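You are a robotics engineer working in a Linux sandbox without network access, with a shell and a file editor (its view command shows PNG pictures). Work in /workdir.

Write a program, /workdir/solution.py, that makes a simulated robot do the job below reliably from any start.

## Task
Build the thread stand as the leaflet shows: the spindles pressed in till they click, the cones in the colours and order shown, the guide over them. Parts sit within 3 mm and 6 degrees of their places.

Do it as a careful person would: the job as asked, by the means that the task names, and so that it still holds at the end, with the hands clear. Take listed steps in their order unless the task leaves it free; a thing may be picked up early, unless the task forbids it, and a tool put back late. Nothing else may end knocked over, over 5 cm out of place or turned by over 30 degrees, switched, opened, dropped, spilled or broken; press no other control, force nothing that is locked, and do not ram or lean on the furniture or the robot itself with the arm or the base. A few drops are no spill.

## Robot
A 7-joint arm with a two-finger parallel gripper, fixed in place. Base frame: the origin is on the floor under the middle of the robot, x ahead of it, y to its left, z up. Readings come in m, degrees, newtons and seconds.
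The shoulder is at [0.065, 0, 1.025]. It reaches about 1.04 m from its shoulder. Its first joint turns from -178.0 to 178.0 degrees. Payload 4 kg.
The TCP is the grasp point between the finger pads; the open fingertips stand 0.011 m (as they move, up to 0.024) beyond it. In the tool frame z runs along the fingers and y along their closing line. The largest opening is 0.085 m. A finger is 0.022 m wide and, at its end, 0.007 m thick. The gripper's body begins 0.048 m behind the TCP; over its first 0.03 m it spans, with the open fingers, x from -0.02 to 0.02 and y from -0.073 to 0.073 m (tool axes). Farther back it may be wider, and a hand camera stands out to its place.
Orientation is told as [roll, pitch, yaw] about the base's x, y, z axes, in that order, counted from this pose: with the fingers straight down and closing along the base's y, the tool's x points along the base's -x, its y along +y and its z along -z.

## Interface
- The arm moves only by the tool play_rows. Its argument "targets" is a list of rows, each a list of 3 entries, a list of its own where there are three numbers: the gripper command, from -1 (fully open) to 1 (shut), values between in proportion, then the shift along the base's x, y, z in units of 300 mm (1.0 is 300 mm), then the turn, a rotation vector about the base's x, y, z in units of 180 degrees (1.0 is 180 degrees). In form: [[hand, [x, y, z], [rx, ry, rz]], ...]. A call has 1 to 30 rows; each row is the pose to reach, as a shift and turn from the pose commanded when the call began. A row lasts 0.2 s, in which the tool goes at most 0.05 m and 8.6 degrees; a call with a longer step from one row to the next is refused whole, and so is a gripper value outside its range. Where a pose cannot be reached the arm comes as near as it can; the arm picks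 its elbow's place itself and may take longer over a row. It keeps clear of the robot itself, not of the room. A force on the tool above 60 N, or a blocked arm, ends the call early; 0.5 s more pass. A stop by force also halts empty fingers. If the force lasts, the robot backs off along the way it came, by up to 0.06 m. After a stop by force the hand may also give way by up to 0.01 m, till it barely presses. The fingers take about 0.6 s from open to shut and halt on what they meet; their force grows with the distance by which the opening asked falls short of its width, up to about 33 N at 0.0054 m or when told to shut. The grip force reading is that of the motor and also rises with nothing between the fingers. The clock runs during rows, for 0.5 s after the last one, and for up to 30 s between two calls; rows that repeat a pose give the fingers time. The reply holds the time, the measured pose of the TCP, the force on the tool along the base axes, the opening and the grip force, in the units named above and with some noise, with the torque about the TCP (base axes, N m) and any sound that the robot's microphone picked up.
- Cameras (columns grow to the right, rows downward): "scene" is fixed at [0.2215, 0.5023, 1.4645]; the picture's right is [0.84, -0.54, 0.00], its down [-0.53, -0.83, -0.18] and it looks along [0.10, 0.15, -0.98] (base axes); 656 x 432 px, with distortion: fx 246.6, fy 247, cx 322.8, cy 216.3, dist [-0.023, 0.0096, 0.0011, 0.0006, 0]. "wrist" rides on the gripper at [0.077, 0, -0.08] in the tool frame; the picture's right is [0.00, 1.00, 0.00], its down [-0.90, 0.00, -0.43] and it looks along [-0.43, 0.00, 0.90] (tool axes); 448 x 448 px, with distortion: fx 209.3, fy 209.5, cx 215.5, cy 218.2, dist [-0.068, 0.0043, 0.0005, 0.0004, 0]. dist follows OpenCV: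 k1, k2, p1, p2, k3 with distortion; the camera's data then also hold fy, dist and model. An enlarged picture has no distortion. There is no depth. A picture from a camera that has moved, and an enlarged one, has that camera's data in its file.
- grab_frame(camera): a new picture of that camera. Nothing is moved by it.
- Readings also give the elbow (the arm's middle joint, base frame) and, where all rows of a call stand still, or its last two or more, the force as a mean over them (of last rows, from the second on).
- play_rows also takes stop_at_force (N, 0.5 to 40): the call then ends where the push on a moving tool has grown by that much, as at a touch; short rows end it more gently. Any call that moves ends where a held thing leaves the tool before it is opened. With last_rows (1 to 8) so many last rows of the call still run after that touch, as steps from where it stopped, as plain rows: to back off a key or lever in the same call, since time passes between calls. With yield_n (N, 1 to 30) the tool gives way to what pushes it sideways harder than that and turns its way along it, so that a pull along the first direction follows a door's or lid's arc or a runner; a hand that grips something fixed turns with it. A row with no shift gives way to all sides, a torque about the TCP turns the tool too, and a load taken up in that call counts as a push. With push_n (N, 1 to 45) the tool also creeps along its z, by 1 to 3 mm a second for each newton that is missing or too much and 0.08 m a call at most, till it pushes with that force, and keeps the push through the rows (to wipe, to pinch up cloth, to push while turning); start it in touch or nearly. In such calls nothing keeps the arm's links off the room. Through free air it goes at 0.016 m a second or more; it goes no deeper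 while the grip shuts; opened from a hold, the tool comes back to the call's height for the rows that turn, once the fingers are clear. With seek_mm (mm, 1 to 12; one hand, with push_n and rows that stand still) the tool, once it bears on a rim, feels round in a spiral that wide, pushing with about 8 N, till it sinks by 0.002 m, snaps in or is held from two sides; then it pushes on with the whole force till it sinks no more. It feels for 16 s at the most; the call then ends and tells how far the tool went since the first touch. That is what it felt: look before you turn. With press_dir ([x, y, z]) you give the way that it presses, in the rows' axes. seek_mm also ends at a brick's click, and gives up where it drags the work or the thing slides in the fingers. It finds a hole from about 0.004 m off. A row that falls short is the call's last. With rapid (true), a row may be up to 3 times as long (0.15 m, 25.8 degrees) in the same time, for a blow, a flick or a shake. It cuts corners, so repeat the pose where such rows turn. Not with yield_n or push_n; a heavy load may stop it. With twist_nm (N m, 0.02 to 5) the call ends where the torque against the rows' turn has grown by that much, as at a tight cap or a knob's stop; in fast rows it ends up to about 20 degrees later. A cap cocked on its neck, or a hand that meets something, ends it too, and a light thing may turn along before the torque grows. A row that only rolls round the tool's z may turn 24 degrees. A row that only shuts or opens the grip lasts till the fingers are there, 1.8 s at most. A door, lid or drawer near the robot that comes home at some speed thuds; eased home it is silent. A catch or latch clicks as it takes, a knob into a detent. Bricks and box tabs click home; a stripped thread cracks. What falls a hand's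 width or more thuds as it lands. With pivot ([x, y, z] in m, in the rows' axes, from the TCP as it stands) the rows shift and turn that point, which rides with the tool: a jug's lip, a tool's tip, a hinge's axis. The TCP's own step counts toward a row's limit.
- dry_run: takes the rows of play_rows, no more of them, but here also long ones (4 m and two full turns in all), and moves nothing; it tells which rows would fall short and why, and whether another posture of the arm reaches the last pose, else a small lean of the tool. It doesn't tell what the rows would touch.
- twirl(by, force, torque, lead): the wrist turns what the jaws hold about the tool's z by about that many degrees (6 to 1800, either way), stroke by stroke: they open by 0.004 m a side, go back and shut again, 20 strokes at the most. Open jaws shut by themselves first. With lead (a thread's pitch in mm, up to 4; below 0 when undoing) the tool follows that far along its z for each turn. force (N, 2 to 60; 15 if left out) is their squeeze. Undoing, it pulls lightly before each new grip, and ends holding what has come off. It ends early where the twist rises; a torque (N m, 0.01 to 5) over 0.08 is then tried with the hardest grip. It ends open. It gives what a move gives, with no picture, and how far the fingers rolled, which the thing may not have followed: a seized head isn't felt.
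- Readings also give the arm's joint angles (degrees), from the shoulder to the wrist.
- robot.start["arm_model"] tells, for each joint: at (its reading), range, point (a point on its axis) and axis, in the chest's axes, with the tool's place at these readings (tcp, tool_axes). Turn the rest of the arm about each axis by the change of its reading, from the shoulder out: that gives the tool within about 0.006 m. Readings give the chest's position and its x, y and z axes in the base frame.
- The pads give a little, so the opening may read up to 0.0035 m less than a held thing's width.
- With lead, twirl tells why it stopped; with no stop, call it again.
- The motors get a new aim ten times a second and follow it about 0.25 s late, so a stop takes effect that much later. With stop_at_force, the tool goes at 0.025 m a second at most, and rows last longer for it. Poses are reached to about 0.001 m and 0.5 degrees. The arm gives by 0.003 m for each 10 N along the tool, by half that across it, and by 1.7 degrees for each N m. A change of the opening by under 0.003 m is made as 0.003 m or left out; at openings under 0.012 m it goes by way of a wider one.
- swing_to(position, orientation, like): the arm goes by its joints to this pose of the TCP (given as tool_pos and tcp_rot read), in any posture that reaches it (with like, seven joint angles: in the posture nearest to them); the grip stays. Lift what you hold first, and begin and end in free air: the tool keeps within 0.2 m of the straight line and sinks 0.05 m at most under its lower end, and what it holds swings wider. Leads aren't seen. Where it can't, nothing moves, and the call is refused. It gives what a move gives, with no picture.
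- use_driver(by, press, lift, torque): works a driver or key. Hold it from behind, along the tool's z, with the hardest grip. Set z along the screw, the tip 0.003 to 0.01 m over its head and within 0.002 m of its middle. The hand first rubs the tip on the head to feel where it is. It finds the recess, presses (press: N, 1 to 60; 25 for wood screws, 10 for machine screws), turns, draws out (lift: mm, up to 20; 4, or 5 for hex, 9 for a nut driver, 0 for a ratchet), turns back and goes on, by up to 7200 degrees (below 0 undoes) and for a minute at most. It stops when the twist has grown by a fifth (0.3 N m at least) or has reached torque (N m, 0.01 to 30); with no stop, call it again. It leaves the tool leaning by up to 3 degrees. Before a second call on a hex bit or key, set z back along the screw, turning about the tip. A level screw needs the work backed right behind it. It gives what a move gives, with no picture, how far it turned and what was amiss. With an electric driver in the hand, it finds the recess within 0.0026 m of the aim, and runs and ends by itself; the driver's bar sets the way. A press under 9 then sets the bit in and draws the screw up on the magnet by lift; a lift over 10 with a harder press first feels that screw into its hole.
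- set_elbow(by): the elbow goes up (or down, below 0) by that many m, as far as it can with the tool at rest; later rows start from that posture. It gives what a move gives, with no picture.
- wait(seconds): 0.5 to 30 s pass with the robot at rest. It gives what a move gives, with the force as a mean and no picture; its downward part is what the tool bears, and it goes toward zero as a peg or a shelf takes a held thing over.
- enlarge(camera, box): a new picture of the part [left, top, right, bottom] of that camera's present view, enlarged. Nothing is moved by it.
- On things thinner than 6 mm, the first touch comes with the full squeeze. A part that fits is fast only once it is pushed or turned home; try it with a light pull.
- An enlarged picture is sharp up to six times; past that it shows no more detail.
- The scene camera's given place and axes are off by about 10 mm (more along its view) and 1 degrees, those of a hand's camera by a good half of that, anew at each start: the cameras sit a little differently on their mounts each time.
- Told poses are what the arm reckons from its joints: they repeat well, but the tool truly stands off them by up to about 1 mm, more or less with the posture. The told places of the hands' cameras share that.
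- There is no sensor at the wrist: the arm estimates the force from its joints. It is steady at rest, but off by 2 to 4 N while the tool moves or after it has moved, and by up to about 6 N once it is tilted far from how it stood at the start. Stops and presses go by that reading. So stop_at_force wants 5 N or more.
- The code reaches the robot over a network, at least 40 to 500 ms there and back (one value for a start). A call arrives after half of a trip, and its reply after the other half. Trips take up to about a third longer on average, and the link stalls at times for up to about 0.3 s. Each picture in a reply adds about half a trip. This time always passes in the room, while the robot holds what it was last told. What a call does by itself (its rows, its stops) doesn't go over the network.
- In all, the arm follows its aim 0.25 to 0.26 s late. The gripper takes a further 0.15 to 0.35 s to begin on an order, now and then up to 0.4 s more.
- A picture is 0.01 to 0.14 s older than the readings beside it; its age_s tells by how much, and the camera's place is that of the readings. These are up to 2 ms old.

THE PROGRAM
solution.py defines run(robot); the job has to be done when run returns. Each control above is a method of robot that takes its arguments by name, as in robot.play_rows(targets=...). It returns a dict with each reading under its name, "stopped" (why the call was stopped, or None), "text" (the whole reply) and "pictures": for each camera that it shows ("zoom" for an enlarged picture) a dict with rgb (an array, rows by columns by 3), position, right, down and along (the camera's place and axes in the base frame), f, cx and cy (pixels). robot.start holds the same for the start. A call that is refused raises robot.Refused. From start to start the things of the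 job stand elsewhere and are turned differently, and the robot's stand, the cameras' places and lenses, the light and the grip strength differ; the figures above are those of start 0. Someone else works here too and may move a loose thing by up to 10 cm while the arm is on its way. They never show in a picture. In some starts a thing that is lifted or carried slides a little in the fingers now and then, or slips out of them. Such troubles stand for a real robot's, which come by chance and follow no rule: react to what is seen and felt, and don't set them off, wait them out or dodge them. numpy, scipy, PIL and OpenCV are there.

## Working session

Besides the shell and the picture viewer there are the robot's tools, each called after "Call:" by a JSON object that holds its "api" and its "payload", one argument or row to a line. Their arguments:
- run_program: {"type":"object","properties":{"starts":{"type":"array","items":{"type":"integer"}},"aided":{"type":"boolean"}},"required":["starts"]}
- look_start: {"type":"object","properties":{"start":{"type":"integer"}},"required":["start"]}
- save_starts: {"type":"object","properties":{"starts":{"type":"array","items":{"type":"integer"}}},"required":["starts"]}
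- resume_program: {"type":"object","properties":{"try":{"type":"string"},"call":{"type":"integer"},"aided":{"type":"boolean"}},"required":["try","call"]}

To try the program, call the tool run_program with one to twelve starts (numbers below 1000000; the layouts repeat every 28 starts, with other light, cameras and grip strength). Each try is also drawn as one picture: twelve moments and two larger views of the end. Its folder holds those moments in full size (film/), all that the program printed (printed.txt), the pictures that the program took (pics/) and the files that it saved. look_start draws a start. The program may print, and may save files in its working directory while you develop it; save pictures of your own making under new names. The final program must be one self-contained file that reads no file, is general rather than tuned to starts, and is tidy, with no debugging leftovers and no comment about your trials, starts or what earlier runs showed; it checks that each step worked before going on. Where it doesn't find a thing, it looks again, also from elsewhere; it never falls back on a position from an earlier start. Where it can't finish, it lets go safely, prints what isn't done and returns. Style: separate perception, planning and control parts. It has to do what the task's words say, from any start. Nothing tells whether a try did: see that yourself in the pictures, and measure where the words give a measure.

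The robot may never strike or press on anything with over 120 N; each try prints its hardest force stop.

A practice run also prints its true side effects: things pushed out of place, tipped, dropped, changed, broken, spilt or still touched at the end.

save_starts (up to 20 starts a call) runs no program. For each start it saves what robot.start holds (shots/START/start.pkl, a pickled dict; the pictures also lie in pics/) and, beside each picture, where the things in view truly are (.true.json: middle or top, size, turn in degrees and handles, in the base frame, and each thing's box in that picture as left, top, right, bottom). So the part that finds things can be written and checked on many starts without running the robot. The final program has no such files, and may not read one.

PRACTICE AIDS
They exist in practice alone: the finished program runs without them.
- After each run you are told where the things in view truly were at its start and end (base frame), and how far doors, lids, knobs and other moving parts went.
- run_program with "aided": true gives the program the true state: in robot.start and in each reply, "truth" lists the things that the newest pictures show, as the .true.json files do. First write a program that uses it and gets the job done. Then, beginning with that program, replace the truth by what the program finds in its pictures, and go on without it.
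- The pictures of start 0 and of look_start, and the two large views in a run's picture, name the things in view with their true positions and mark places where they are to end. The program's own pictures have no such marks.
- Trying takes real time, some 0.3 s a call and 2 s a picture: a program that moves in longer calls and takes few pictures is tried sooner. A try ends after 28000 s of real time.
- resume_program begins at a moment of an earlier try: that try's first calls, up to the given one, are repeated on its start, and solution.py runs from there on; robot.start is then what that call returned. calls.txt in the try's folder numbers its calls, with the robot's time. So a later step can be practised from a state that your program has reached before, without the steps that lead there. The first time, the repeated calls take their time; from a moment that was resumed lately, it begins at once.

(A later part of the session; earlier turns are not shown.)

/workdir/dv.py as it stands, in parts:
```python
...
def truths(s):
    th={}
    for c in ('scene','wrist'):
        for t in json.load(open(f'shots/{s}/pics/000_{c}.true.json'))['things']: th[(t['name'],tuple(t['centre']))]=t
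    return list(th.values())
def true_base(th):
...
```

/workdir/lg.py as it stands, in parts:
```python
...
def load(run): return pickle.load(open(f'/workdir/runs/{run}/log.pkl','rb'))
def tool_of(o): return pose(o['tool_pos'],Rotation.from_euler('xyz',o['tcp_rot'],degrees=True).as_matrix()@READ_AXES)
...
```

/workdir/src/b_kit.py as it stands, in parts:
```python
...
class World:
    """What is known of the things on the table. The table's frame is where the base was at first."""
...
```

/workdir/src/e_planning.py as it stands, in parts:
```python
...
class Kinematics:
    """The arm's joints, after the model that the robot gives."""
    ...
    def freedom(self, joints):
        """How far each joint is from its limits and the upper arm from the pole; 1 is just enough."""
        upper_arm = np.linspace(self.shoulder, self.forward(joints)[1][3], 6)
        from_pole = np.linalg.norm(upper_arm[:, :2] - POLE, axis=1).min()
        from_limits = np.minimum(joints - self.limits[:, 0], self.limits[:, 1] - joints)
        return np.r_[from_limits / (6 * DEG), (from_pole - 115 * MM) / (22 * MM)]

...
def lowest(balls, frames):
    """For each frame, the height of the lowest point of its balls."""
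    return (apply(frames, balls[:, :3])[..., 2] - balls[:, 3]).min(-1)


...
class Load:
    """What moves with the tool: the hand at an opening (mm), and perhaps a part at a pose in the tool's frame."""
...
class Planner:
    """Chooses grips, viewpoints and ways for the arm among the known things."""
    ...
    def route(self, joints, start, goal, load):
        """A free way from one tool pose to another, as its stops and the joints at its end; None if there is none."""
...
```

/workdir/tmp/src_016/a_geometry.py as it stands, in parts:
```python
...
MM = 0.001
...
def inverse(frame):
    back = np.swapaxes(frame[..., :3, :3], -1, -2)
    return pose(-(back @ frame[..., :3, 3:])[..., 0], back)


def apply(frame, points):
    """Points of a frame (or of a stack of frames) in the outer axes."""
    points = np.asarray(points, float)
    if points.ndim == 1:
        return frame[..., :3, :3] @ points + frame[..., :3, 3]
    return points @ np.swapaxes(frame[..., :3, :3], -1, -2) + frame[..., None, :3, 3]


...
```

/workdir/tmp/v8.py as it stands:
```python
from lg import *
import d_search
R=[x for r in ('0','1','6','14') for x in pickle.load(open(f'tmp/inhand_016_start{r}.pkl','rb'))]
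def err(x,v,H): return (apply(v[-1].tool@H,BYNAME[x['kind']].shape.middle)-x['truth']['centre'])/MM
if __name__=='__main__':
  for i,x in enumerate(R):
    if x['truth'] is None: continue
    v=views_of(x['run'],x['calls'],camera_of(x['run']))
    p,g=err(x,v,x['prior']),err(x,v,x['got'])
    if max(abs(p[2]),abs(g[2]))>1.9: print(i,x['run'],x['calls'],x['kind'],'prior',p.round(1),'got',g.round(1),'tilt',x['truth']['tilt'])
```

```bash
cd /workdir && cat src/g_job.py; cat harness.py
```

```text
from f_control import *  # LINK

# ======================================================================================================
# The job
# ======================================================================================================

# Viewpoints in the table's frame: the point looked at and the camera's place (mm), and the hand's roll (degrees).
BASE_LOOK = ((0, -30, 0), (0, -70, 440), 0)
LEAFLET_LOOKS = [((30, 110, 90), (30, -190, 420), 0), ((60, 110, 50), (120, -150, 330), 0)]
SIDE_LOOKS = [((-250, -40, 20), (-290, -70, 360), 60), ((0, -70, 0), (150, -200, 240), 0),
              ((170, -50, 0), (260, -90, 300), -70)]
CORNER_LOOKS = [((280, -140, 0), (240, -150, 330), 0), ((290, 130, 0), (300, 20, 330), 0),
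                ((-280, 130, 20), (-270, -10, 340), 0), ((-280, -140, 20), (-250, -170, 330), 0)]
STAND_LOOKS = [((0, -15, 120), (-110, -260, 380), 0), ((0, -15, 120), (150, -250, 380), 0)]


class Job:
    """Runs the steps of the leaflet, and starts a step afresh after each setback."""
    MOST_SETBACKS = 10

    def __init__(self, robot):
        self.arm = Arm(robot)
        self.hand, self.eyes = Hand(self.arm), Eyes(robot, self.arm)
        self.world = self.planner = None
        self.held = None          # the load while a part is in the hand
        self.bound_for = None     # the seat that it is meant for
        self.misses = 0           # how often it has failed to go in
        self.lost_at = None       # where a missing part was last known
        self.failed_takes = []

    # Getting about

    @property
    def load(self):
        return self.held or Load(max(self.arm.width, self.arm.opening))

    def try_going(self, tool):
        way = self.planner.route(self.arm.joints, self.arm.aim, tool, self.load)
        if way:
            self.arm.move(way[0])
        return bool(way)

    def go(self, tool):
        if not self.try_going(tool):
            raise Setback("there is no free way for the arm")

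    def repose(self):
        """Brings the empty hand high over the table and the arm into its best posture."""
        arm, (hub, joints) = self.arm, self.planner.hub()
        if not self.try_going(hub):
            for share in (1, 0.6, 0.3):
                higher = shifted(arm.aim, UP * share * max(hub[2, 3] - arm.aim[2, 3], 10 * MM))
                if arm.kinematics.follow(arm.joints, arm.kinematics.sweep([arm.aim, higher])) is not None:
                    arm.move([higher])
                    break
        if np.abs(arm.joints - joints).max() > 8 * DEG:
            arm.swing(hub, joints)

    def go_to_any(self, tools):
        """Goes to one of the first tool poses that it can reach, if need be from its best posture, and returns it."""
        for tool in tools[:6]:
            if self.try_going(tool):
                return tool
        self.repose()
        return next((tool for tool in tools[:30] if self.try_going(tool)), None)

    def looks(self, stations):
        """Views from those of the viewpoints that the arm can get to."""
        views, self.arm.opening = [], FULL_WIDTH
        for aim, eye, roll in stations:
            aim, eye = apply(self.world.table, np.array([aim, eye]) * MM)
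            if self.go_to_any(self.planner.viewpoints(aim, eye, roll * DEG, self.eyes.mount)) is not None:
                views.append(self.eyes.look())
        return views

    # Finding things

    def first_sight_of_base(self):
        """The base's rough pose; the arm is turned aside if it doesn't show."""
        start = self.arm.aim
        for aside in (0, -25, 15, -50):
            if aside:
                pivot = pose(self.arm.kinematics.shoulder)
                self.arm.move([shifted(pivot @ turn_about_z(aside * DEG) @ inverse(pivot) @ start, UP * 80 * MM)])
            for look in (self.eyes.look_from_above, self.eyes.look):
                base = find_base(look())
                if base is not None:
                    return base
        raise Setback("the base is nowhere to be seen")

    def read_leaflet(self, views):
        """Finds the leaflet and returns the order of the cones in it; the views that it takes join the given ones."""
        world = self.world
        for station in LEAFLET_LOOKS:
            views += self.looks([station])
            world.leaflet = find_leaflet(views, world.base)
            if world.leaflet is not None:
                close = self.eyes.look_closely(on_leaflet(world.leaflet, rectangle((-30, 130), (10, 110), 0)))
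                order = read_cone_order(close, world.leaflet)
                if order:
                    return order
        raise Setback("the leaflet can't be read")

    def survey(self):
        """Finds the base, reads the leaflet, corrects the hand camera's mount and finds the parts."""
        base = self.first_sight_of_base()
        world = self.world = World(base, base)
        self.planner = Planner(self.arm.kinematics, world)
        self.repose()
        views = self.looks([BASE_LOOK])
        if not track_base(views, world, (15, 15, 15, 1, 1, 2)):
            raise Setback("the hand's camera doesn't see the base")
        world.table = world.base
        order = self.read_leaflet(views)
        views += self.looks(SIDE_LOOKS)
        base = calibrate(views, world.base)
        world.table = world.base = pose(base[:3, 3], axes_from(UP, base[:3, 0]))
        leaflet = find_leaflet(views, world.base)
        world.leaflet = world.leaflet if leaflet is None else leaflet
        self.eyes.camera.white = paper_white(views, world.leaflet)
        Search(views, world).find_missing()
        if world.missing():
            Search(views + self.looks(CORNER_LOOKS), world).find_missing()
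        world.seats = stand_seats(order)

    def forget(self, part):
        self.lost_at = part.middle
        self.world.parts.remove(part)
        for seat in self.world.seats:
            if seat.part is part:
                seat.part, seat.pressed = None, False

    def search(self):
        """Looks for missing parts, first round where one was lost, then all over the table."""
        world, rounds = self.world, [SIDE_LOOKS + [BASE_LOOK], CORNER_LOOKS]
        if self.lost_at is not None:
            spot = apply(inverse(world.table), self.lost_at) / MM * (1, 1, 0)
            rounds.insert(0, [(spot, spot + (x, -70, 330), roll) for x, roll in ((-90, 30), (90, -30))])
        views = []
        for stations in rounds:
            for view in self.looks(stations):
                views.append(view)
                for part in vanished(view, world):
                    self.forget(part)
            Search(views, world).find_missing()
            if not world.missing():
                break
        self.lost_at = None

    # Moving a part

    def plan(self, parts, seats):
        """The best transfer that the arm can carry out, from its present posture or from its best one."""
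        hub, best_joints = self.planner.hub()
        for way in self.planner.options(parts, seats):
            if any(np.abs(way.take - failed).max() < 0.02 for failed in self.failed_takes):
                continue
            if self.planner.rehearse(self.arm.joints, self.arm.aim, way):
                return way
            if self.planner.rehearse(best_joints, hub, way):
                self.repose()
                return way
        self.failed_takes = []
        self.forget(parts[0])
        raise Setback(f"there is no way to take the {seats[0].kind.name}")

    def take(self, way):
        """Goes to a part, makes sure that it and its neighbours are still there, and picks it up."""
        part, expected = way.part, way.part.pose
        self.arm.opening = min(way.grip.width + way.opening, FULL_WIDTH)
        self.go(raised(way.take, -HOVER))
        views = self.eyes.look_at(part.kind, part.pose)
        gone = [] if relocate(views, self.world, part) else [part]
        gone += [other for other in vanished(views[0], self.world) if other is not part]
        for other in gone:
            self.forget(other)
        tool = part.pose @ inverse(expected) @ way.take
        if gone or np.linalg.norm((tool - way.take)[:3, 3]) > 7 * MM:
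            raise Setback("a part isn't where it was")
        self.failed_takes.append(way.take)
        self.held, self.bound_for, self.misses = way.load, way.seat, 0
        self.hand.take(tool, way.grip.width)
        self.failed_takes.pop()

    def choose_seat(self):
        """Where to leave the held part and the tool's pose there: its seat if possible, else a free place."""
        choices = [[self.bound_for], [seat for seat in self.world.next_seats() if seat.takes(self.held.part)]]
        for seats in choices * (self.misses < 3) + [None]:
            found = self.planner.delivery(self.arm.joints, self.arm.aim, self.held,
                                          self.planner.parkings(self.held.part) if seats is None else seats)
            if found:
                return found
        raise Setback("there is no place to leave the part")

    def measure_load(self, views):
        """Sees how the part lies in the hand, and returns how far that is from what was thought."""
        load, shape = self.held, self.held.part.kind.shape
        held = locate_in_hand(views, shape, load.held)
        if held is None:
            self.misses += 1
            raise Setback("the part doesn't show in the hand")
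        for view in views:
            view.covers.append((shape, view.tool @ held))
        slide, load.held = np.linalg.norm(apply(held, shape.corners) - apply(load.held, shape.corners), axis=1), held
        return slide.max()

    def carry(self):
        """Brings the held part over its seat, and looks at it and at the base there."""
        load = self.held
        for _ in range(3):
            self.bound_for, leave = self.choose_seat()
            self.go(shifted(leave, UP * (self.bound_for.entry + LIFT)))
            views = self.eyes.look_at(load.part.kind, self.arm.pose @ load.held)
            if self.measure_load(views) < 15 * MM:
                track_base(views[:1], self.world, (3, 3, 2, 0.1, 0.1, 1), load.part)
                return
        raise Setback("the part keeps sliding in the fingers")

    def sight(self, seat):
        """Measures the held part and the seat's mouth together, from two places."""
        world, load, shape = self.world, self.held, seat.kind.shape
        leave = self.planner.aligned(self.arm.aim, load, seat)
        end = shape.corners[np.linalg.norm(shape.corners, axis=1) < 115 * MM]
        mouth = world.mouth_of(seat) + heading(np.arange(4) * np.pi / 2) * 14 * MM
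        views = []
        for tool in self.planner.sights(load, leave, seat, self.eyes.from_pose):
            self.go(tool)
            points = np.vstack([apply(self.arm.pose @ load.held, end), mouth])
            views.append(self.eyes.look_closely(points, seat.kind.detail * MM))
        self.measure_load(views)
        if not locate_mouth(views, world, seat, load.part) and not self.misses:
            self.misses += 1
            raise Setback(f"the seat of the {seat.name} doesn't show clearly")

    def deliver(self):
        """Puts the held part into its seat, or down on a free place, and checks that it is there."""
        self.carry()
        world, load, seat = self.world, self.held, self.bound_for
        for_good = seat in world.seats
        if for_good and seat.kind.fine:
            self.sight(seat)
        leave = self.planner.aligned(self.arm.aim, load, seat)
        self.go(shifted(leave, UP * (seat.entry + OVER)))
        self.misses += 1
        if for_good:
            self.hand.insert(leave, seat, load.held[:3, 3], tries=6 * self.misses - 5)
        else:
            self.hand.lower(leave, seat.entry, np.zeros(3))
        part, self.held = load.part, None
        part.pose = world.place_of(seat) if for_good else self.arm.pose @ load.held
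        seat.part, seat.pressed = part, self.arm.clicked
        self.hand.let_go(load.width + OPEN_TO_LEAVE)
        if not (is_seated if for_good else relocate)([self.eyes.look()], world, part) and not seat.pressed:
            self.forget(part)
            raise Setback(f"the {seat.name} isn't where it was left")

    def press_home(self, seat):
        """Presses a part that stands in its seat, but hasn't clicked, with the fingertips."""
        self.arm.opening, tools = 0, self.planner.pressings(seat.part)
        above = self.go_to_any(shifted(tools, UP * 2 * GAP))
        seat.pressed = above is not None and self.hand.press(shifted(above, -UP * 2 * GAP))
        if not seat.pressed:
            self.forget(seat.part)
            raise Setback(f"the {seat.name} can't be pressed home")

    # The whole

    def take_stock(self):
        """After a setback: gives things time to come to rest, and notes whether the part has left the hand."""
        if self.held is None:
            return
        self.arm.wait(1)
        if not self.arm.holds:
            if self.arm.held_width is not None:
                self.held.part.pose = self.arm.pose @ self.held.held
                self.forget(self.held.part)
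            self.held = self.arm.held_width = None

    def inspect(self):
        """Looks at the finished stand, and empties the seats whose parts aren't seen in them."""
        views = self.looks(STAND_LOOKS)
        for seat in self.world.seats:
            if seat.kind in (CONES, MASTS, GUIDES) and not is_seated(views, self.world, seat.part):
                self.forget(seat.part)
                raise Setback(f"the {seat.name} isn't in its seat")

    def advance(self):
        """Does the next thing that is due. Returns whether there is more to do."""
        world = self.world
        if world is None or not world.seats:
            self.survey()
        elif self.held is not None:
            self.deliver()
        elif self.lost_at is not None:
            self.search()
        elif unpressed := [seat for seat in world.seats if seat.part is not None and not seat.done]:
            self.press_home(unpressed[0])
        elif seats := world.next_seats():
            parts = [part for part in world.loose() if any(seat.takes(part) for seat in seats)]
            if not parts:
                self.search()
                raise Setback(f"no {seats[0].name} is at hand")
            self.take(self.plan(parts, seats))
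        else:
            self.inspect()
            return False
        return True

    def build(self):
        for _ in range(self.MOST_SETBACKS):
            try:
                while self.advance():
                    pass
                return
            except Setback as setback:
                print(f"Setback: {setback}")
                self.take_stock()

    def put_down(self):
        """Leaves the held part on a free place, or else on whatever is under it."""
        self.misses = self.MOST_SETBACKS
        try:
            self.deliver()
        except Setback:
            if self.arm.holds:
                self.arm.feel(self.arm.aim, -UP, creep(self.hand.height_over(self.world.table)), Hand.TOUCH)
                self.hand.let_go(self.arm.width + OPEN_TO_LEAVE)
            self.held = self.arm.held_width = None

    def withdraw(self):
        """Empties the hand and takes it clear of the work."""
        try:
            if self.held is not None:
                self.put_down()
            if self.planner is not None:
                self.repose()
        except Setback as setback:
            print(f"The hand isn't clear: {setback}")

    def report(self):
        if self.world is None or not self.world.seats:
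            return "Nothing is built, as the kit and its leaflet couldn't be made out."
        undone = [seat.name for seat in self.world.seats if not seat.done]
        return f"Not in place: {', '.join(undone)}." if undone else "The thread stand is built."


def run(robot):
    job = Job(robot)
    job.build()
    job.withdraw()
    print(job.report())
import pickle as _pk, time as _tm, traceback as _tb
NOTES=[]; _R=[None]
def _note(text):
    r=_R[0]; NOTES.append('%4d %s'%(len(r.log) if r else -1,text))
def _f(T):
    s=step_of(T); return '[%s]'%' '.join('%.1f'%x for x in np.r_[s[:3]/MM,s[3:]/DEG])
_SH={id(k.shape):k.name for k in (SPINDLES,HOLDERS,CONES,MASTS,GUIDES)}; _SH.update({id(BASE):'base',id(LEAFLET):'leaflet'})
_locate=locate
def locate(views,shape,guess,covers=()):
    import sys
    frame,borne=_locate(views,shape,guess,covers); who=sys._getframe(1).f_code.co_name
    if who not in('accept','find_base','calibrate','<listcomp>') and not (who=='vanished' and borne>.5):
        _note('  %s %s %.2f d%s'%(who,_SH.get(id(shape)),borne,_f(inverse(guess.about)@frame@inverse(guess.frame)@guess.about)))
    return frame,borne
def _wrap(cls,name,show):
    old=getattr(cls,name)
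    def new(self,*a,**k):
        try: out=old(self,*a,**k)
        except Setback as e: _note('%s SETBACK %s'%(name,e)); raise
        _note('%s %s'%(name,show(self,out,*a,**k))); return out
    setattr(cls,name,new)
_b=lambda job,T:_f(inverse(job.world.base)@T)
_wrap(Job,'plan',lambda s,w,*a:'%s %s c%.1f o%d take%s leave%s %s'%(w.part.colour,w.part.kind.name,w.cost,w.opening,_b(s,w.take),_b(s,w.leave),'' if w.seat in s.world.seats else 'PARK'))
_parts=lambda s,*a:' '.join('%s%s%s'%(p.colour[:3],p.kind.name[0],_b(s,p.pose)) for p in s.world.loose())+' missing %s'%[(k.name,c) for k,c in s.world.missing()]
_wrap(Job,'survey',lambda s,o:'base %s mount %s order %s '%(_f(s.world.base),_f(s.eyes.camera.mount),[x.colour for x in s.world.seats[8:12]])+_parts(s))
_wrap(Job,'search',_parts); _wrap(Job,'repose',lambda s,o:np.degrees(s.arm.joints).round())
_wrap(Job,'take',lambda s,o,w:'width %.1f'%s.arm.width); _wrap(Job,'deliver',lambda s,o:'done'); _wrap(Job,'inspect',lambda s,o:'ok')
_st=lambda s,T:'off %s F %s %s'%(_f(pose((s.arm.pose-T)[:3,3],s.arm.pose[:3,:3]@T[:3,:3].T)),s.arm.force.round(1),'CLICK' if s.arm.clicked else '')
_wrap(Hand,'lower',lambda s,o,T,*a:_st(s,T)+' '+str(s.arm.stopped)[:20]); _wrap(Hand,'insert',lambda s,o,T,*a,**k:_st(s,T)); _wrap(Hand,'press',lambda s,o,T:str(o))
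_wrap(Job,'measure_load',lambda s,o,v:'%.1f w%.1f'%(o/MM,s.arm.width))
class Logged:
    def __init__(s,robot):
        s._r=robot; s.start=robot.start; s.Refused=robot.Refused; s.log=[]; s.t0=_tm.time()
    def __getattr__(s,name):
        def call(**kw):
            o=getattr(s._r,name)(**kw); s.log.append((name,kw,o,_tm.time()-s.t0))
            if len(s.log)%60==0: s.save()
            if o.get('heard'): _note('  heard %s F %s'%(o['heard'],o.get('wrist_force')))
            if o.get('stopped') and ('stop_at_force' not in kw or 'the force on' not in o['stopped']): _note('  stopped %s'%o['stopped'])
            return o
        return call
    def save(s):
        _pk.dump((dict(s.start),s.log),open('log.pkl','wb')); open('notes.txt','w').write('\n'.join(NOTES)+'\n')
_run=run
def run(robot):
    r=_R[0]=Logged(robot); NOTES.clear()
    try: _run(r)
    except Exception: print(_tb.format_exc())
    finally:
        r.save(); print('calls',len(r.log),'real %.0f'%(_tm.time()-r.t0),'sim',max([o.get('time_s',0) for _,_,o,_ in r.log]+[0]))
```

```bash
cd /workdir && ls runs | tail -20; cat endstate.py; ./py endstate.py 016_start1 015_start3; ls runs/016_start1 runs/016_start1/film
```

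```text
013_start10
013_start11
013_start14
013_start2
013_start27
013_start3
013_start4
013_start5
013_start7
013_start8
013_start9
014_start5
014_start7
015_start1
015_start3
016_start0
016_start1
016_start14
016_start6
017_start3
from lg import *
def last_truth(L):
    for n,k,o,t in L[::-1]:
        T=o.get('truth',[])
        if sum('cone' in t['name'] for t in T)>=7 and any('stand base' in t['name'] for t in T): return T
for run in sys.argv[1:]:
    st,L=load(run); T=last_truth(L)
    if not T: continue
    b=true_base(T); print(run)
    for name in ('spindle','holder','thread cone','mast','guide'):
        P=sorted([(apply(inverse(b),t['centre'])/MM).round(1).tolist()+[t['tilt']] for t in T if name in t['name']])
        print('  ',name,[ [round(p[0]-min(HOLES,key=lambda h:abs(h[0]-p[0]))[0],1),round(p[1]+15,1),p[2],p[3]] if name in('spindle','holder','thread cone') else p for p in P if abs(p[0])<150])
016_start1
   spindle [[0.0, 0.2, 60.0, 0], [0.2, -0.6, 60.0, 0], [0.5, 0.2, 60.0, 0], [0.0, 0.2, 60.0, 0]]
   holder [[0.0, 0.2, 38.0, 0], [-0.5, 0.2, 38.0, 0], [0.5, -1.3, 38.0, 0], [0.0, 0.2, 38.0, 0]]
   thread cone [[0.7, -0.6, 77.0, 0], [0.9, 0.2, 77.0, 0], [0.5, -1.3, 77.0, 0], [2.1, -0.6, 77.0, 0]]
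   mast [[-0.0, 35.4, 138.0, 1]]
   guide [[0.0, 7.1, 251.0, 4]]
runs/016_start1:
calls.txt
film
film.png
log.pkl
notes.txt
pics
printed.txt
solution.py

runs/016_start1/film:
00_0s.png
01_23s.png
02_69s.png
03_96s.png
04_127s.png
05_164s.png
06_211s.png
07_266s.png
08_337s.png
09_426s.png
10_542s.png
11_640s.png
```

```bash
cd /workdir && cat lg.py dv.py; cat tmp/t24.py; cat tmp/v10.py tmp/v7.py
```

```text
from dv import *
from g_job import *
def load(run): return pickle.load(open(f'/workdir/runs/{run}/log.pkl','rb'))
def tool_of(o): return pose(o['tool_pos'],Rotation.from_euler('xyz',o['tcp_rot'],degrees=True).as_matrix()@READ_AXES)
if __name__=='__main__':
    st,L=load(sys.argv[1]); a,b=int(sys.argv[2]),int(sys.argv[3]); aim=tool_of(st)
    for i,(n,kw,o,t) in enumerate(L,1):
        if n=='play_rows':
            h,d,r=kw['targets'][-1]; aim=pose(aim[:3,3]+np.array(d)*.3,turn(np.array(r)*np.pi)@aim[:3,:3])
        if a<=i<=b:
            if 'tool_pos' in o:
                T=tool_of(o)
                print(i,n[:5],'t%.1f'%o['time_s'],'r%.0f'%t,len(kw.get('targets',[])),(np.array(kw['targets'][-1][1])*300).round(1) if n=='play_rows' else '',{k:v for k,v in kw.items() if k not in('targets','position','orientation','like')} or '','p',(T[:3,3]/MM).round(1),'e',((T-aim)[:3,3]/MM).round(1),(turn_between(aim,T)/DEG).round(1),'F',np.round(o['wrist_force'],0),'w%.1f'%(o['width']*1e3),o.get('heard') or '',(o['stopped'] or '')[:int(sys.argv[4]) if len(sys.argv)>4 else 18])
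            else: print(i,n,'r%.0f'%t)
        if 'tool_pos' in o and (o['stopped'] or n=='swing_to'): aim=tool_of(o)
def state(run,call):
    d=pickle.load(open(f'/workdir/tmp/state_{run}_{call}.pkl','rb'))
    w=World(d['board'],d['base'],d['leaflet'],[Part(BYNAME[k],c,T) for k,c,T in d['parts']]); w.seats=stand_seats(d['order'])
    for s,i in zip(w.seats,d['seated']): s.part=None if i is None else w.parts[i]
    return d,w,Planner(Kinematics(d['start']),w)
_T={}
def told_mount(run,L):
    if run not in _T:
        P=[]
        for n,k,o,t in L:
            if 'tool_pos' in o: last=tool_of(o)
            if n in('grab_frame','enlarge') and k['camera']=='wrist' and P is not None and 'last' in dir():
                p=list(o['pictures'].values())[0]; u,_,v=np.linalg.svd(np.column_stack([p['right'],p['down'],p['along']])); P.append((last,pose(p['position'],u@v)))
        _T[run]=reconcile(*np.swapaxes(P,0,1))
    return _T[run]
_L={}
def views_of(run,calls,cam):
    if run not in _L: _L.clear(); _L[run]=load(run)
    st,L=_L[run]; M=told_mount(run,L)[0]; out=[]
    for c in calls:
        w=[o['width'] for n,k,o,t in L[:c] if 'width' in o][-1]
        v=View(*L[c-1][2]['pictures'].values(),cam); v.tool=v.told@inverse(M); v.covers=[(hand_shape(int(round(w*1e3))),v.tool)]; out.append(v)
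    return out
def camera_of(run):
    import re
    m=re.search(r'mount \[(.*?)\]',open(f'/workdir/runs/{run}/notes.txt').read()); return Camera(S([float(x) for x in m.group(1).split()]))
def base_of(run):
    import re
    m=re.search(r'survey base \[(.*?)\]',open(f'/workdir/runs/{run}/notes.txt').read()); return S([float(x) for x in m.group(1).split()])
import sys,pickle,cv2,time,json,numpy as np
from d_search import *
from mont import mont
np.set_printoptions(suppress=True,linewidth=170,precision=2)
def mkview(p,cam,tool,hand):
    v=View(p,cam); v.tool=tool; v.covers=[(hand,tool)]; return v
def S(x): return nudge(np.r_[np.array(x[:3])*MM,np.array(x[3:6])*DEG])
def fmt(T): 
    s=step_of(T); return np.round(np.r_[s[:3]/MM,s[3:]/DEG],2)
def overlay(v,items,scale=1.5,covers=(),hand=False):
    im=cv2.resize((255*(v.rgb[...,::-1]/255.)**0.7).astype(np.uint8),None,fx=scale,fy=scale,interpolation=cv2.INTER_CUBIC)
    px=lambda u:tuple(int(x) for x in np.round(((u+.5)*scale-.5)*16))
    for sh,T in items:
        o=Outline(v,sh,T,[c for c in covers if c[1] is not T])
        if len(o.local):
            for u,s in zip(o.pixels,o.support()): cv2.circle(im,px(u),18,(0,255,0) if s>0.4 else (0,0,255),-1,cv2.LINE_AA,4)
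    if hand:
        for sh,T in v.covers:
            for p in sh.pieces:
                if isinstance(p,Box):
                    for a,b in p.lines(None):
                        P=apply(T,a+(b-a)*np.linspace(0,1,8)[:,None])
                        if apply(inverse(v.pose),P)[:,2].min()>0.005: cv2.polylines(im,[np.array([px(u) for u in v.project(P)],np.int32)],False,(255,255,0),1,cv2.LINE_AA,4)
    return im
def oldviews(run,idx,cam):
    L=pickle.load(open(f'runs/{run}/log.pkl','rb'))
    return [mkview(L[i]['pic'],cam,pose(L[i]['p'],L[i]['R']),hand_shape(round(L[i]['width']*1e3))) for i in idx]
KINDS={'spindle':SPINDLES,'cone holder':HOLDERS,'mast':MASTS,'thread guide':GUIDES}
def kind_of(t):
    return CONES if 'thread cone' in t['name'] else KINDS.get(t['name'])
def true_pose(t,lean=None):
    """upright or lying (approximate)"""
    k=kind_of(t); R=turn(UP*t['yaw']*DEG)
    if t['tilt']>=45: R=R@turn(EX*-t['tilt']*DEG)
    return pose(np.array(t['centre'])-R@k.shape.middle,R)
STARTS=list(range(29))+[34,37,55,56,62]
def truths(s):
    th={}
    for c in ('scene','wrist'):
        for t in json.load(open(f'shots/{s}/pics/000_{c}.true.json'))['things']: th[(t['name'],tuple(t['centre']))]=t
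    return list(th.values())
def true_base(th):
    for t in th:
        R=turn(UP*t['yaw']*DEG)
        if 'stand base' in t['name']: return pose([*t['centre'][:2],.75],R)
    for t in th:
        R=turn(UP*t['yaw']*DEG)
        if 'board' in t['name']: return pose([*t['centre'][:2],.75],R)@pose([0,.078,0])
    sp=[t for t in th if t['name']=='spindle']; R=turn(UP*sp[0]['yaw']*DEG)
    return pose([*np.mean([t['centre'] for t in sp],0)[:2],.75],R)@pose([-.2495,-.027,0])
def survey(path):
    """start, camera, raw views, zoom views, truths"""
    st,L=pickle.load(open(path,'rb')); cam=Camera()
    A=np.diag([-1.,1,-1]); tool=pose(st['tool_pos'],Rotation.from_euler('xyz',st['tcp_rot'],degrees=True).as_matrix()@A)
    first=mkview(st['pictures']['wrist'],cam,tool,hand_shape(85)); raws=[];zooms=[]; th={}; w=85
    for t in st.get('truth',[]): th[(t['name'],tuple(np.round(t['centre'],2)))]=t
    for n,kw,o,_ in L:
        if 'width' in o: w=round(o['width']*1e3)
        if n in('grab_frame','enlarge') and kw['camera']=='wrist':
            v=View(*o['pictures'].values(),cam); v.tool=v.told@inverse(first.told)@first.tool; v.covers=[(hand_shape(w),v.tool)]
            (raws if n=='grab_frame' else zooms).append(v)
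            for t in o.get('truth',[]): th[(t['name'],tuple(np.round(t['centre'],2)))]=t
    return st,cam,first,raws,zooms,list(th.values())
import glob
SURVEYS=[f for f in sorted(glob.glob('/workdir/runs/01[23]_*/log.pkl')) if not f.endswith(('t5/log.pkl','t7/log.pkl'))]
def true_parts(th,views,base):
    """Parts from the truth, polished on the pictures"""
    parts=[]
    for t in th:
        k=kind_of(t)
        if k is None or any(p.kind is k and np.linalg.norm(p.middle-t['centre'])<.01 for p in parts): continue
        c=np.array(t['centre']); R=turn(UP*t['yaw']*DEG); cands=[]
        if t['tilt']<2: cands=[R]
        elif k is MASTS: cands=[R@turn(EX*90*DEG),R@turn(EY*90*DEG)]
        elif k is GUIDES: cands=[R@turn(EX*t['tilt']*DEG),R@turn(-EX*t['tilt']*DEG)]
        else: cands=[turn(heading(a*DEG)*t['tilt']*DEG) for a in np.arange(0,360,30.)]
        Ts=[pose(c-Q@k.shape.middle,Q) for Q in cands]
        Ts=sorted(Ts,key=lambda T:-support(views,k.shape,T)[0])[:2]
        sp=(1,1,1,.3,.3,.3) if t['tilt']<2 else (1.5,1.5,1.5,3,3,8 if t['tilt']>45 else 2)
        T,s=max([locate(views,k.shape,Guess(T,sp,c)) for T in Ts],key=lambda e:e[1])
        p=Part(k,t['name'].split()[0] if k is CONES else dict(KIT)[k],T); p.s=s; p.tilt=t['tilt']; parts.append(p)
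    return parts
BYNAME={k.name:k for k in (SPINDLES,HOLDERS,CONES,MASTS,GUIDES)}
def scene_of(f):
    st,cam,first,raws,zooms,th=survey(f); cam.mount,b=pickle.load(open('/workdir/tmp/cal.pkl','rb'))[f]
    P=[Part(BYNAME[k],c or dict(KIT)[BYNAME[k]],settled(BYNAME[k],T)) for k,T,c,_ in pickle.load(open('/workdir/tmp/parts.pkl','rb'))[f]]
    w=World(b,b,pickle.load(open('/workdir/tmp/leaf.pkl','rb'))[f],P)
    return st,w,first,raws,zooms
from t22 import *
import e_planning
# why does the arm fail to follow?
old=Kinematics.follow
def follow(self,joints,tools):
    r=old(self,joints,tools)
    if r is None:
        least=np.minimum(self.freedom(joints)-.1,1)
        for tool in tools:
            step=self.toward(joints,tool); joints=joints+step; joints=joints+self.toward(joints,tool)
            if (self.freedom(joints)<least).any(): CNT[int(np.argmin(self.freedom(joints)-least))]+=1; break
            if np.abs(step).max()>28*DEG: CNT['step%d'%np.abs(step).argmax()]+=1; break
    return r
Kinematics.follow=follow

for f in [f for n in sys.argv[1:] for f in SURVEYS if f.endswith('start'+n+'/log.pkl')]:
    CNT=Counter(); st,w,first,raws,zooms=scene_of(f)
    print(f[14:-8],' | '.join(x for x in plan_all(st,w) if not x.startswith('stes')),dict(CNT),flush=True)
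__import__('sys').path.append('tmp')
from v8 import *
rng=np.random.default_rng(0); part=int(sys.argv[1])
for i,x in enumerate(R):
    if x['truth'] is None or i%2!=part or (x['kind']in('spindle','cone holder') and i%3 and not 6<=i<=13): continue
    v=views_of(x['run'],x['calls'],camera_of(x['run'])); sh=BYNAME[x['kind']].shape; tool=v[-1].tool
    e=err(x,v,x['got']); H=inverse(tool)@shifted(tool@x['got'],-(e[2]-.7)*MM*UP)
    vv=[u.carried(tool) for u in v]; pads=pose(tool[:3,3],axes_from(UP,np.cross(tool[:3,1],UP)))
    f,b=locate(vv,sh,Guess(tool@H,(3,.7,.2,1,2,1),pads),starts=np.outer([2,4,-2],np.r_[EX,0,0,0])*MM); out=[]; t=time.time()
    for s in (0,4,9,13):
        prior=inverse(tool)@shifted(f,UP*s*MM+pads[:3,0]*rng.normal()*.15*MM)
        g=locate_in_hand(v,sh,prior)
        out.append('None' if g is None else str(((tool@g-f)[:3,3]@pads[:3,:3]/MM).round(1)))
    print(i,x['run'][9:],x['calls'],x['kind'][:7],'%.2f'%b,*out,'%.1fs'%((time.time()-t)/4),flush=True)
"""dump all in-hand measurements of a run"""
import sys,pickle,numpy as np
from replay import *
run=sys.argv[1]; m=module(run); out=[]
old=m.Job.measure_load
def ml(s,views):
    r=m._R[0]; l=s.held; prior=l.held.copy()
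    calls=[i+1 for i,e in enumerate(r.log) if e[0] in('grab_frame','enlarge')][-len(views):]
    mid=m.apply(views[-1].tool@prior,l.part.kind.shape.middle)
    T=[t for t in r.log[-1][2].get('truth',[]) if l.part.kind.name in t['name']]
    t=min(T,key=lambda t:np.linalg.norm(t['centre']-mid)) if T else None
    try: return old(s,views)
    finally: out.append(dict(run=run,calls=calls,kind=l.part.kind.name,prior=prior,got=l.held.copy(),truth=t,first=s.misses==0))
m.Job.measure_load=ml
try: replay(run,int(sys.argv[2]),m)
finally: pickle.dump(out,open(f'tmp/inhand_{run}.pkl','wb')); print(run,len(out))
```

```bash
cd /workdir && cat tmp/t22.py tmp/v8.py; cat > tmp/w1.py <<'EOF'
from lg import *
for s in range(28):
    st=pickle.load(open(f'shots/{s}/start.pkl','rb')); b=true_base(truths(s)); K=Kinematics(st)
    w=World(b,b); P=Planner(K,w); T=tool_of(st); j=np.radians(st['joint angles'])
    hub,hj=P.hub()
    print(s,(apply(inverse(b),T[:3,3])/MM).round(0),'low %.0f'%((lowest(Load(85).balls,T)-.75)/MM),'free',K.freedom(j).min().round(2),K.freedom(j).argmin(),np.degrees(j).round(0),'hub',(apply(inverse(b),hub[:3,3])/MM).round(0),np.degrees(hj).round(0), 'route',P.route(j,T,hub,Load(85)) is not None)
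EOF
./py tmp/w1.py
```

```text
# offline planning of the whole job
from dv import *
from g_job import *
def plan_all(st,w,verbose=True):
    K=Kinematics(st); P=Planner(K,w); w.seats=stand_seats(['white','red','yellow','blue'])
    hub,qh=P.hub(); tool,q=hub,qh; out=[]
    for kind in (SPINDLES,HOLDERS,CONES,MASTS,GUIDES):
        for _ in range(8):
            seats=[s for s in w.seats if s.kind is kind and s.part is None]
            if not seats: break
            t0=time.time(); parts=[p for p in w.loose() if p.kind is kind and p.colour in [s.colour for s in seats]]
            got=None; ways=[]
            for n,way in enumerate(P.options(parts,seats)):
                ways.append(way)
                if P.rehearse(q,tool,way): got=(way,n,''); break
                if P.rehearse(qh,hub,way): got=(way,n,'HUB'); tool,q=hub,qh; break
            if not got: out.append(f'FAIL {kind.name} {parts[0].colour} {len(ways)} {fmt(inverse(w.base)@parts[0].pose)} {time.time()-t0:.0f}s'); 
            if not got:
                seats[0].part=parts[0]; s0=[s for s in seats if s.colour==parts[0].colour][0]; seats[0].part=None; s0.part=parts[0]; parts[0].pose=w.place_of(s0); continue
            way,n,tag=got
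            hover,lifted=raised(way.take,-HOVER),shifted(way.take,UP*LIFT); above=shifted(way.leave,UP*(way.seat.entry+LIFT))
            q=P.route(q,tool,hover,Load(way.grip.width+way.opening))[1]; q=P.follow(q,[hover,way.take,lifted])[-1]
            q=P.route(q,lifted,above,way.load)[1]; tool=raised(way.leave,-HOVER); q=P.follow(q,[above,way.leave,tool])[-1]
            way.part.pose=w.place_of(way.seat); way.seat.part=way.part
            lean=lambda T:angle_between(-UP,T[:3,2])/DEG
            out.append(f"{way.part.colour[:3]}{kind.name[0]}{'' if way.seat in w.seats else '(PARK)'} c{way.cost:.1f} {lean(way.take):.0f}/{lean(way.leave):.0f}{'' if way.opening==20 else ' o%d'%way.opening}{' n%d'%n if n else ''}{tag} {time.time()-t0:.0f}s")
    return out
if __name__=='__main__':
  for f in SURVEYS[int(sys.argv[1]):int(sys.argv[2])]:
    st,w,first,raws,zooms=scene_of(f)
    print(f[14:-8],' | '.join(plan_all(st,w)),flush=True)
from lg import *
import d_search
R=[x for r in ('0','1','6','14') for x in pickle.load(open(f'tmp/inhand_016_start{r}.pkl','rb'))]
def err(x,v,H): return (apply(v[-1].tool@H,BYNAME[x['kind']].shape.middle)-x['truth']['centre'])/MM
if __name__=='__main__':
  for i,x in enumerate(R):
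    if x['truth'] is None: continue
    v=views_of(x['run'],x['calls'],camera_of(x['run']))
    p,g=err(x,v,x['prior']),err(x,v,x['got'])
    if max(abs(p[2]),abs(g[2]))>1.9: print(i,x['run'],x['calls'],x['kind'],'prior',p.round(1),'got',g.round(1),'tilt',x['truth']['tilt'])
0 [-153. -310.  275.] low 264 free 0.55 7 [ 94.  24. -12.  81.   5.  76.  73.] hub [  28. -132.  360.] [ 47.  29. -45.  64.  20.  94. -15.] route True
1 [ 102. -197.  296.] low 285 free 4.02 7 [ 49.  16.  -2.  88.   1.  76. 129.] hub [  20. -151.  360.] [ 35.  29. -45.  65.  20.  94. -15.] route True
2 [ 347. -290.  328.] low 317 free 3.97 7 [-20.  23. -63.  85.  20.  85. 137.] hub [  44. -213.  360.] [ 38.  28. -45.  65.  20.  94. -15.] route True
3 [  40. -232.  312.] low 301 free 2.77 7 [ 73.  17.  -0.  83.   0.  80. 107.] hub [  45. -175.  360.] [ 45.  29. -45.  64.  20.  94. -15.] route True
4 [ 449. -246.  244.] low 233 free 3.89 7 [-42.  44. -81.  89.  44.  85. 139.] hub [   9. -108.  360.] [ 36.  28. -45.  65.  20.  94. -16.] route True
5 [ 442. -241.  326.] low 315 free 3.1 5 [135. -44.  87.  81.  44.  98. 138.] hub [  6. -98. 360.] [ 38.  30. -45.  63.  21.  95. -15.] route False
6 [-101. -270.  265.] low 253 free 1.83 7 [83. 21. -4. 86.  1. 73. 94.] hub [  30. -160.  360.] [ 40.  29. -45.  64.  20.  94. -15.] route True
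7 [-208. -317.  259.] low 248 free 0.5 7 [ 94.  24. -13.  83.   6.  73.  72.] hub [  15. -115.  360.] [ 42.  29. -45.  64.  20.  94. -15.] route False
8 [363. -75. 321.] low 309 free 4.1 7 [ 31.  26.  -9.  69.   4.  86. 140.] hub [  47. -156.  360.] [ 51.  29. -45.  65.  20.  94. -15.] route True
9 [ -37. -218.  268.] low 257 free 3.18 7 [ 67.  19.  -3.  89.   1.  72. 110.] hub [  20. -149.  360.] [ 36.  29. -45.  64.  20.  94. -15.] route True
10 [ -32. -166.  336.] low 325 free 3.21 7 [ 67.  17.  -2.  79.   1.  84. 111.] hub [   7. -102.  360.] [ 37.  29. -45.  64.  20.  94. -15.] route True
11 [ -53. -222.  276.] low 265 free 2.36 7 [ 77.  22.   1.  83.  -0.  75. 103.] hub [  31. -161.  360.] [ 40.  29. -45.  64.  20.  94. -15.] route True
12 [ -75. -266.  280.] low 268 free 0.91 7 [92. 18. -0. 87.  0. 74. 88.] hub [  28. -132.  360.] [ 47.  29. -45.  64.  20.  94. -15.] route True
13 [-159. -225.  270.] low 259 free 1.69 7 [84. 21. -3. 85.  1. 74. 92.] hub [   7. -101.  360.] [ 37.  29. -45.  64.  20.  94. -15.] route True
14 [-175. -289.  255.] low 244 free 0.58 7 [ 94.  26. -20.  82.   9.  73.  66.] hub [  8. -92. 360.] [ 50.  29. -45.  64.  20.  94. -15.] route False
15 [  -2. -172.  291.] low 280 free 2.98 7 [ 70.  18.  -2.  85.   0.  76. 108.] hub [  16. -117.  360.] [ 42.  29. -45.  64.  20.  94. -15.] route True
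16 [ 473. -153.  276.] low 265 free 3.95 7 [-28.  31. -65.  88.  28.  80. 141.] hub [ 12. -99. 360.] [ 49.  28. -45.  65.  20.  94. -16.] route True
17 [ 266. -231.  288.] low 277 free 4.1 7 [ 32.  12. -11.  95.   2.  74. 136.] hub [  46. -179.  360.] [ 44.  29. -45.  65.  20.  94. -15.] route True
18 [ 360. -124.  306.] low 295 free 4.09 7 [ 34.  26.  -5.  71.   2.  83. 141.] hub [  65. -195.  360.] [ 49.  29. -45.  65.  20.  94. -15.] route True
19 [ 231. -244.  279.] low 267 free 4.08 7 [ 29.  17. -15.  90.   4.  74. 136.] hub [  44. -210.  360.] [ 38.  29. -45.  65.  20.  94. -15.] route True
20 [ 288. -186.  275.] low 264 free 4.03 7 [ -4.  18. -38.  93.  12.  73. 145.] hub [   9. -108.  360.] [ 36.  28. -45.  65.  20.  94. -15.] route True
21 [ 201. -122.  308.] low 297 free 4.1 7 [ 35.  26.  -5.  71.   2.  83. 140.] hub [  20. -152.  360.] [ 35.  29. -45.  65.  20.  94. -15.] route True
22 [434.  81. 290.] low 279 free 4.09 7 [ 28.  26. -11.  74.   5.  80. 141.] hub [ 25.  17. 360.] [-39.  30. -45.  63.  20.  94. -15.] route True
23 [ -12. -160.  296.] low 285 free 3.29 7 [ 66.  17.   0.  86.   0.  77. 114.] hub [   7. -103.  360.] [ 37.  29. -45.  64.  20.  94. -15.] route True
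24 [ 428. -339.  307.] low 296 free 3.91 7 [-35.  24. -64.  88.  22.  81. 149.] hub [  44. -213.  360.] [ 38.  28. -45.  65.  20.  94. -16.] route True
25 [  87. -272.  272.] low 261 free 3.68 7 [ 59.  15.  -1.  94.   0.  71. 120.] hub [  44. -207.  360.] [ 39.  29. -45.  64.  20.  94. -15.] route True
26 [-191. -422.  281.] low 269 free 0.75 7 [ 92.  22. -15.  83.   6.  76.  72.] hub [  43. -205.  360.] [ 39.  29. -45.  64.  20.  94. -15.] route True
27 [  -9. -181.  289.] low 278 free 2.8 7 [ 72.  18.  -0.  86.   0.  76. 107.] hub [  16. -117.  360.] [ 42.  29. -45.  64.  20.  94. -15.] route True
```

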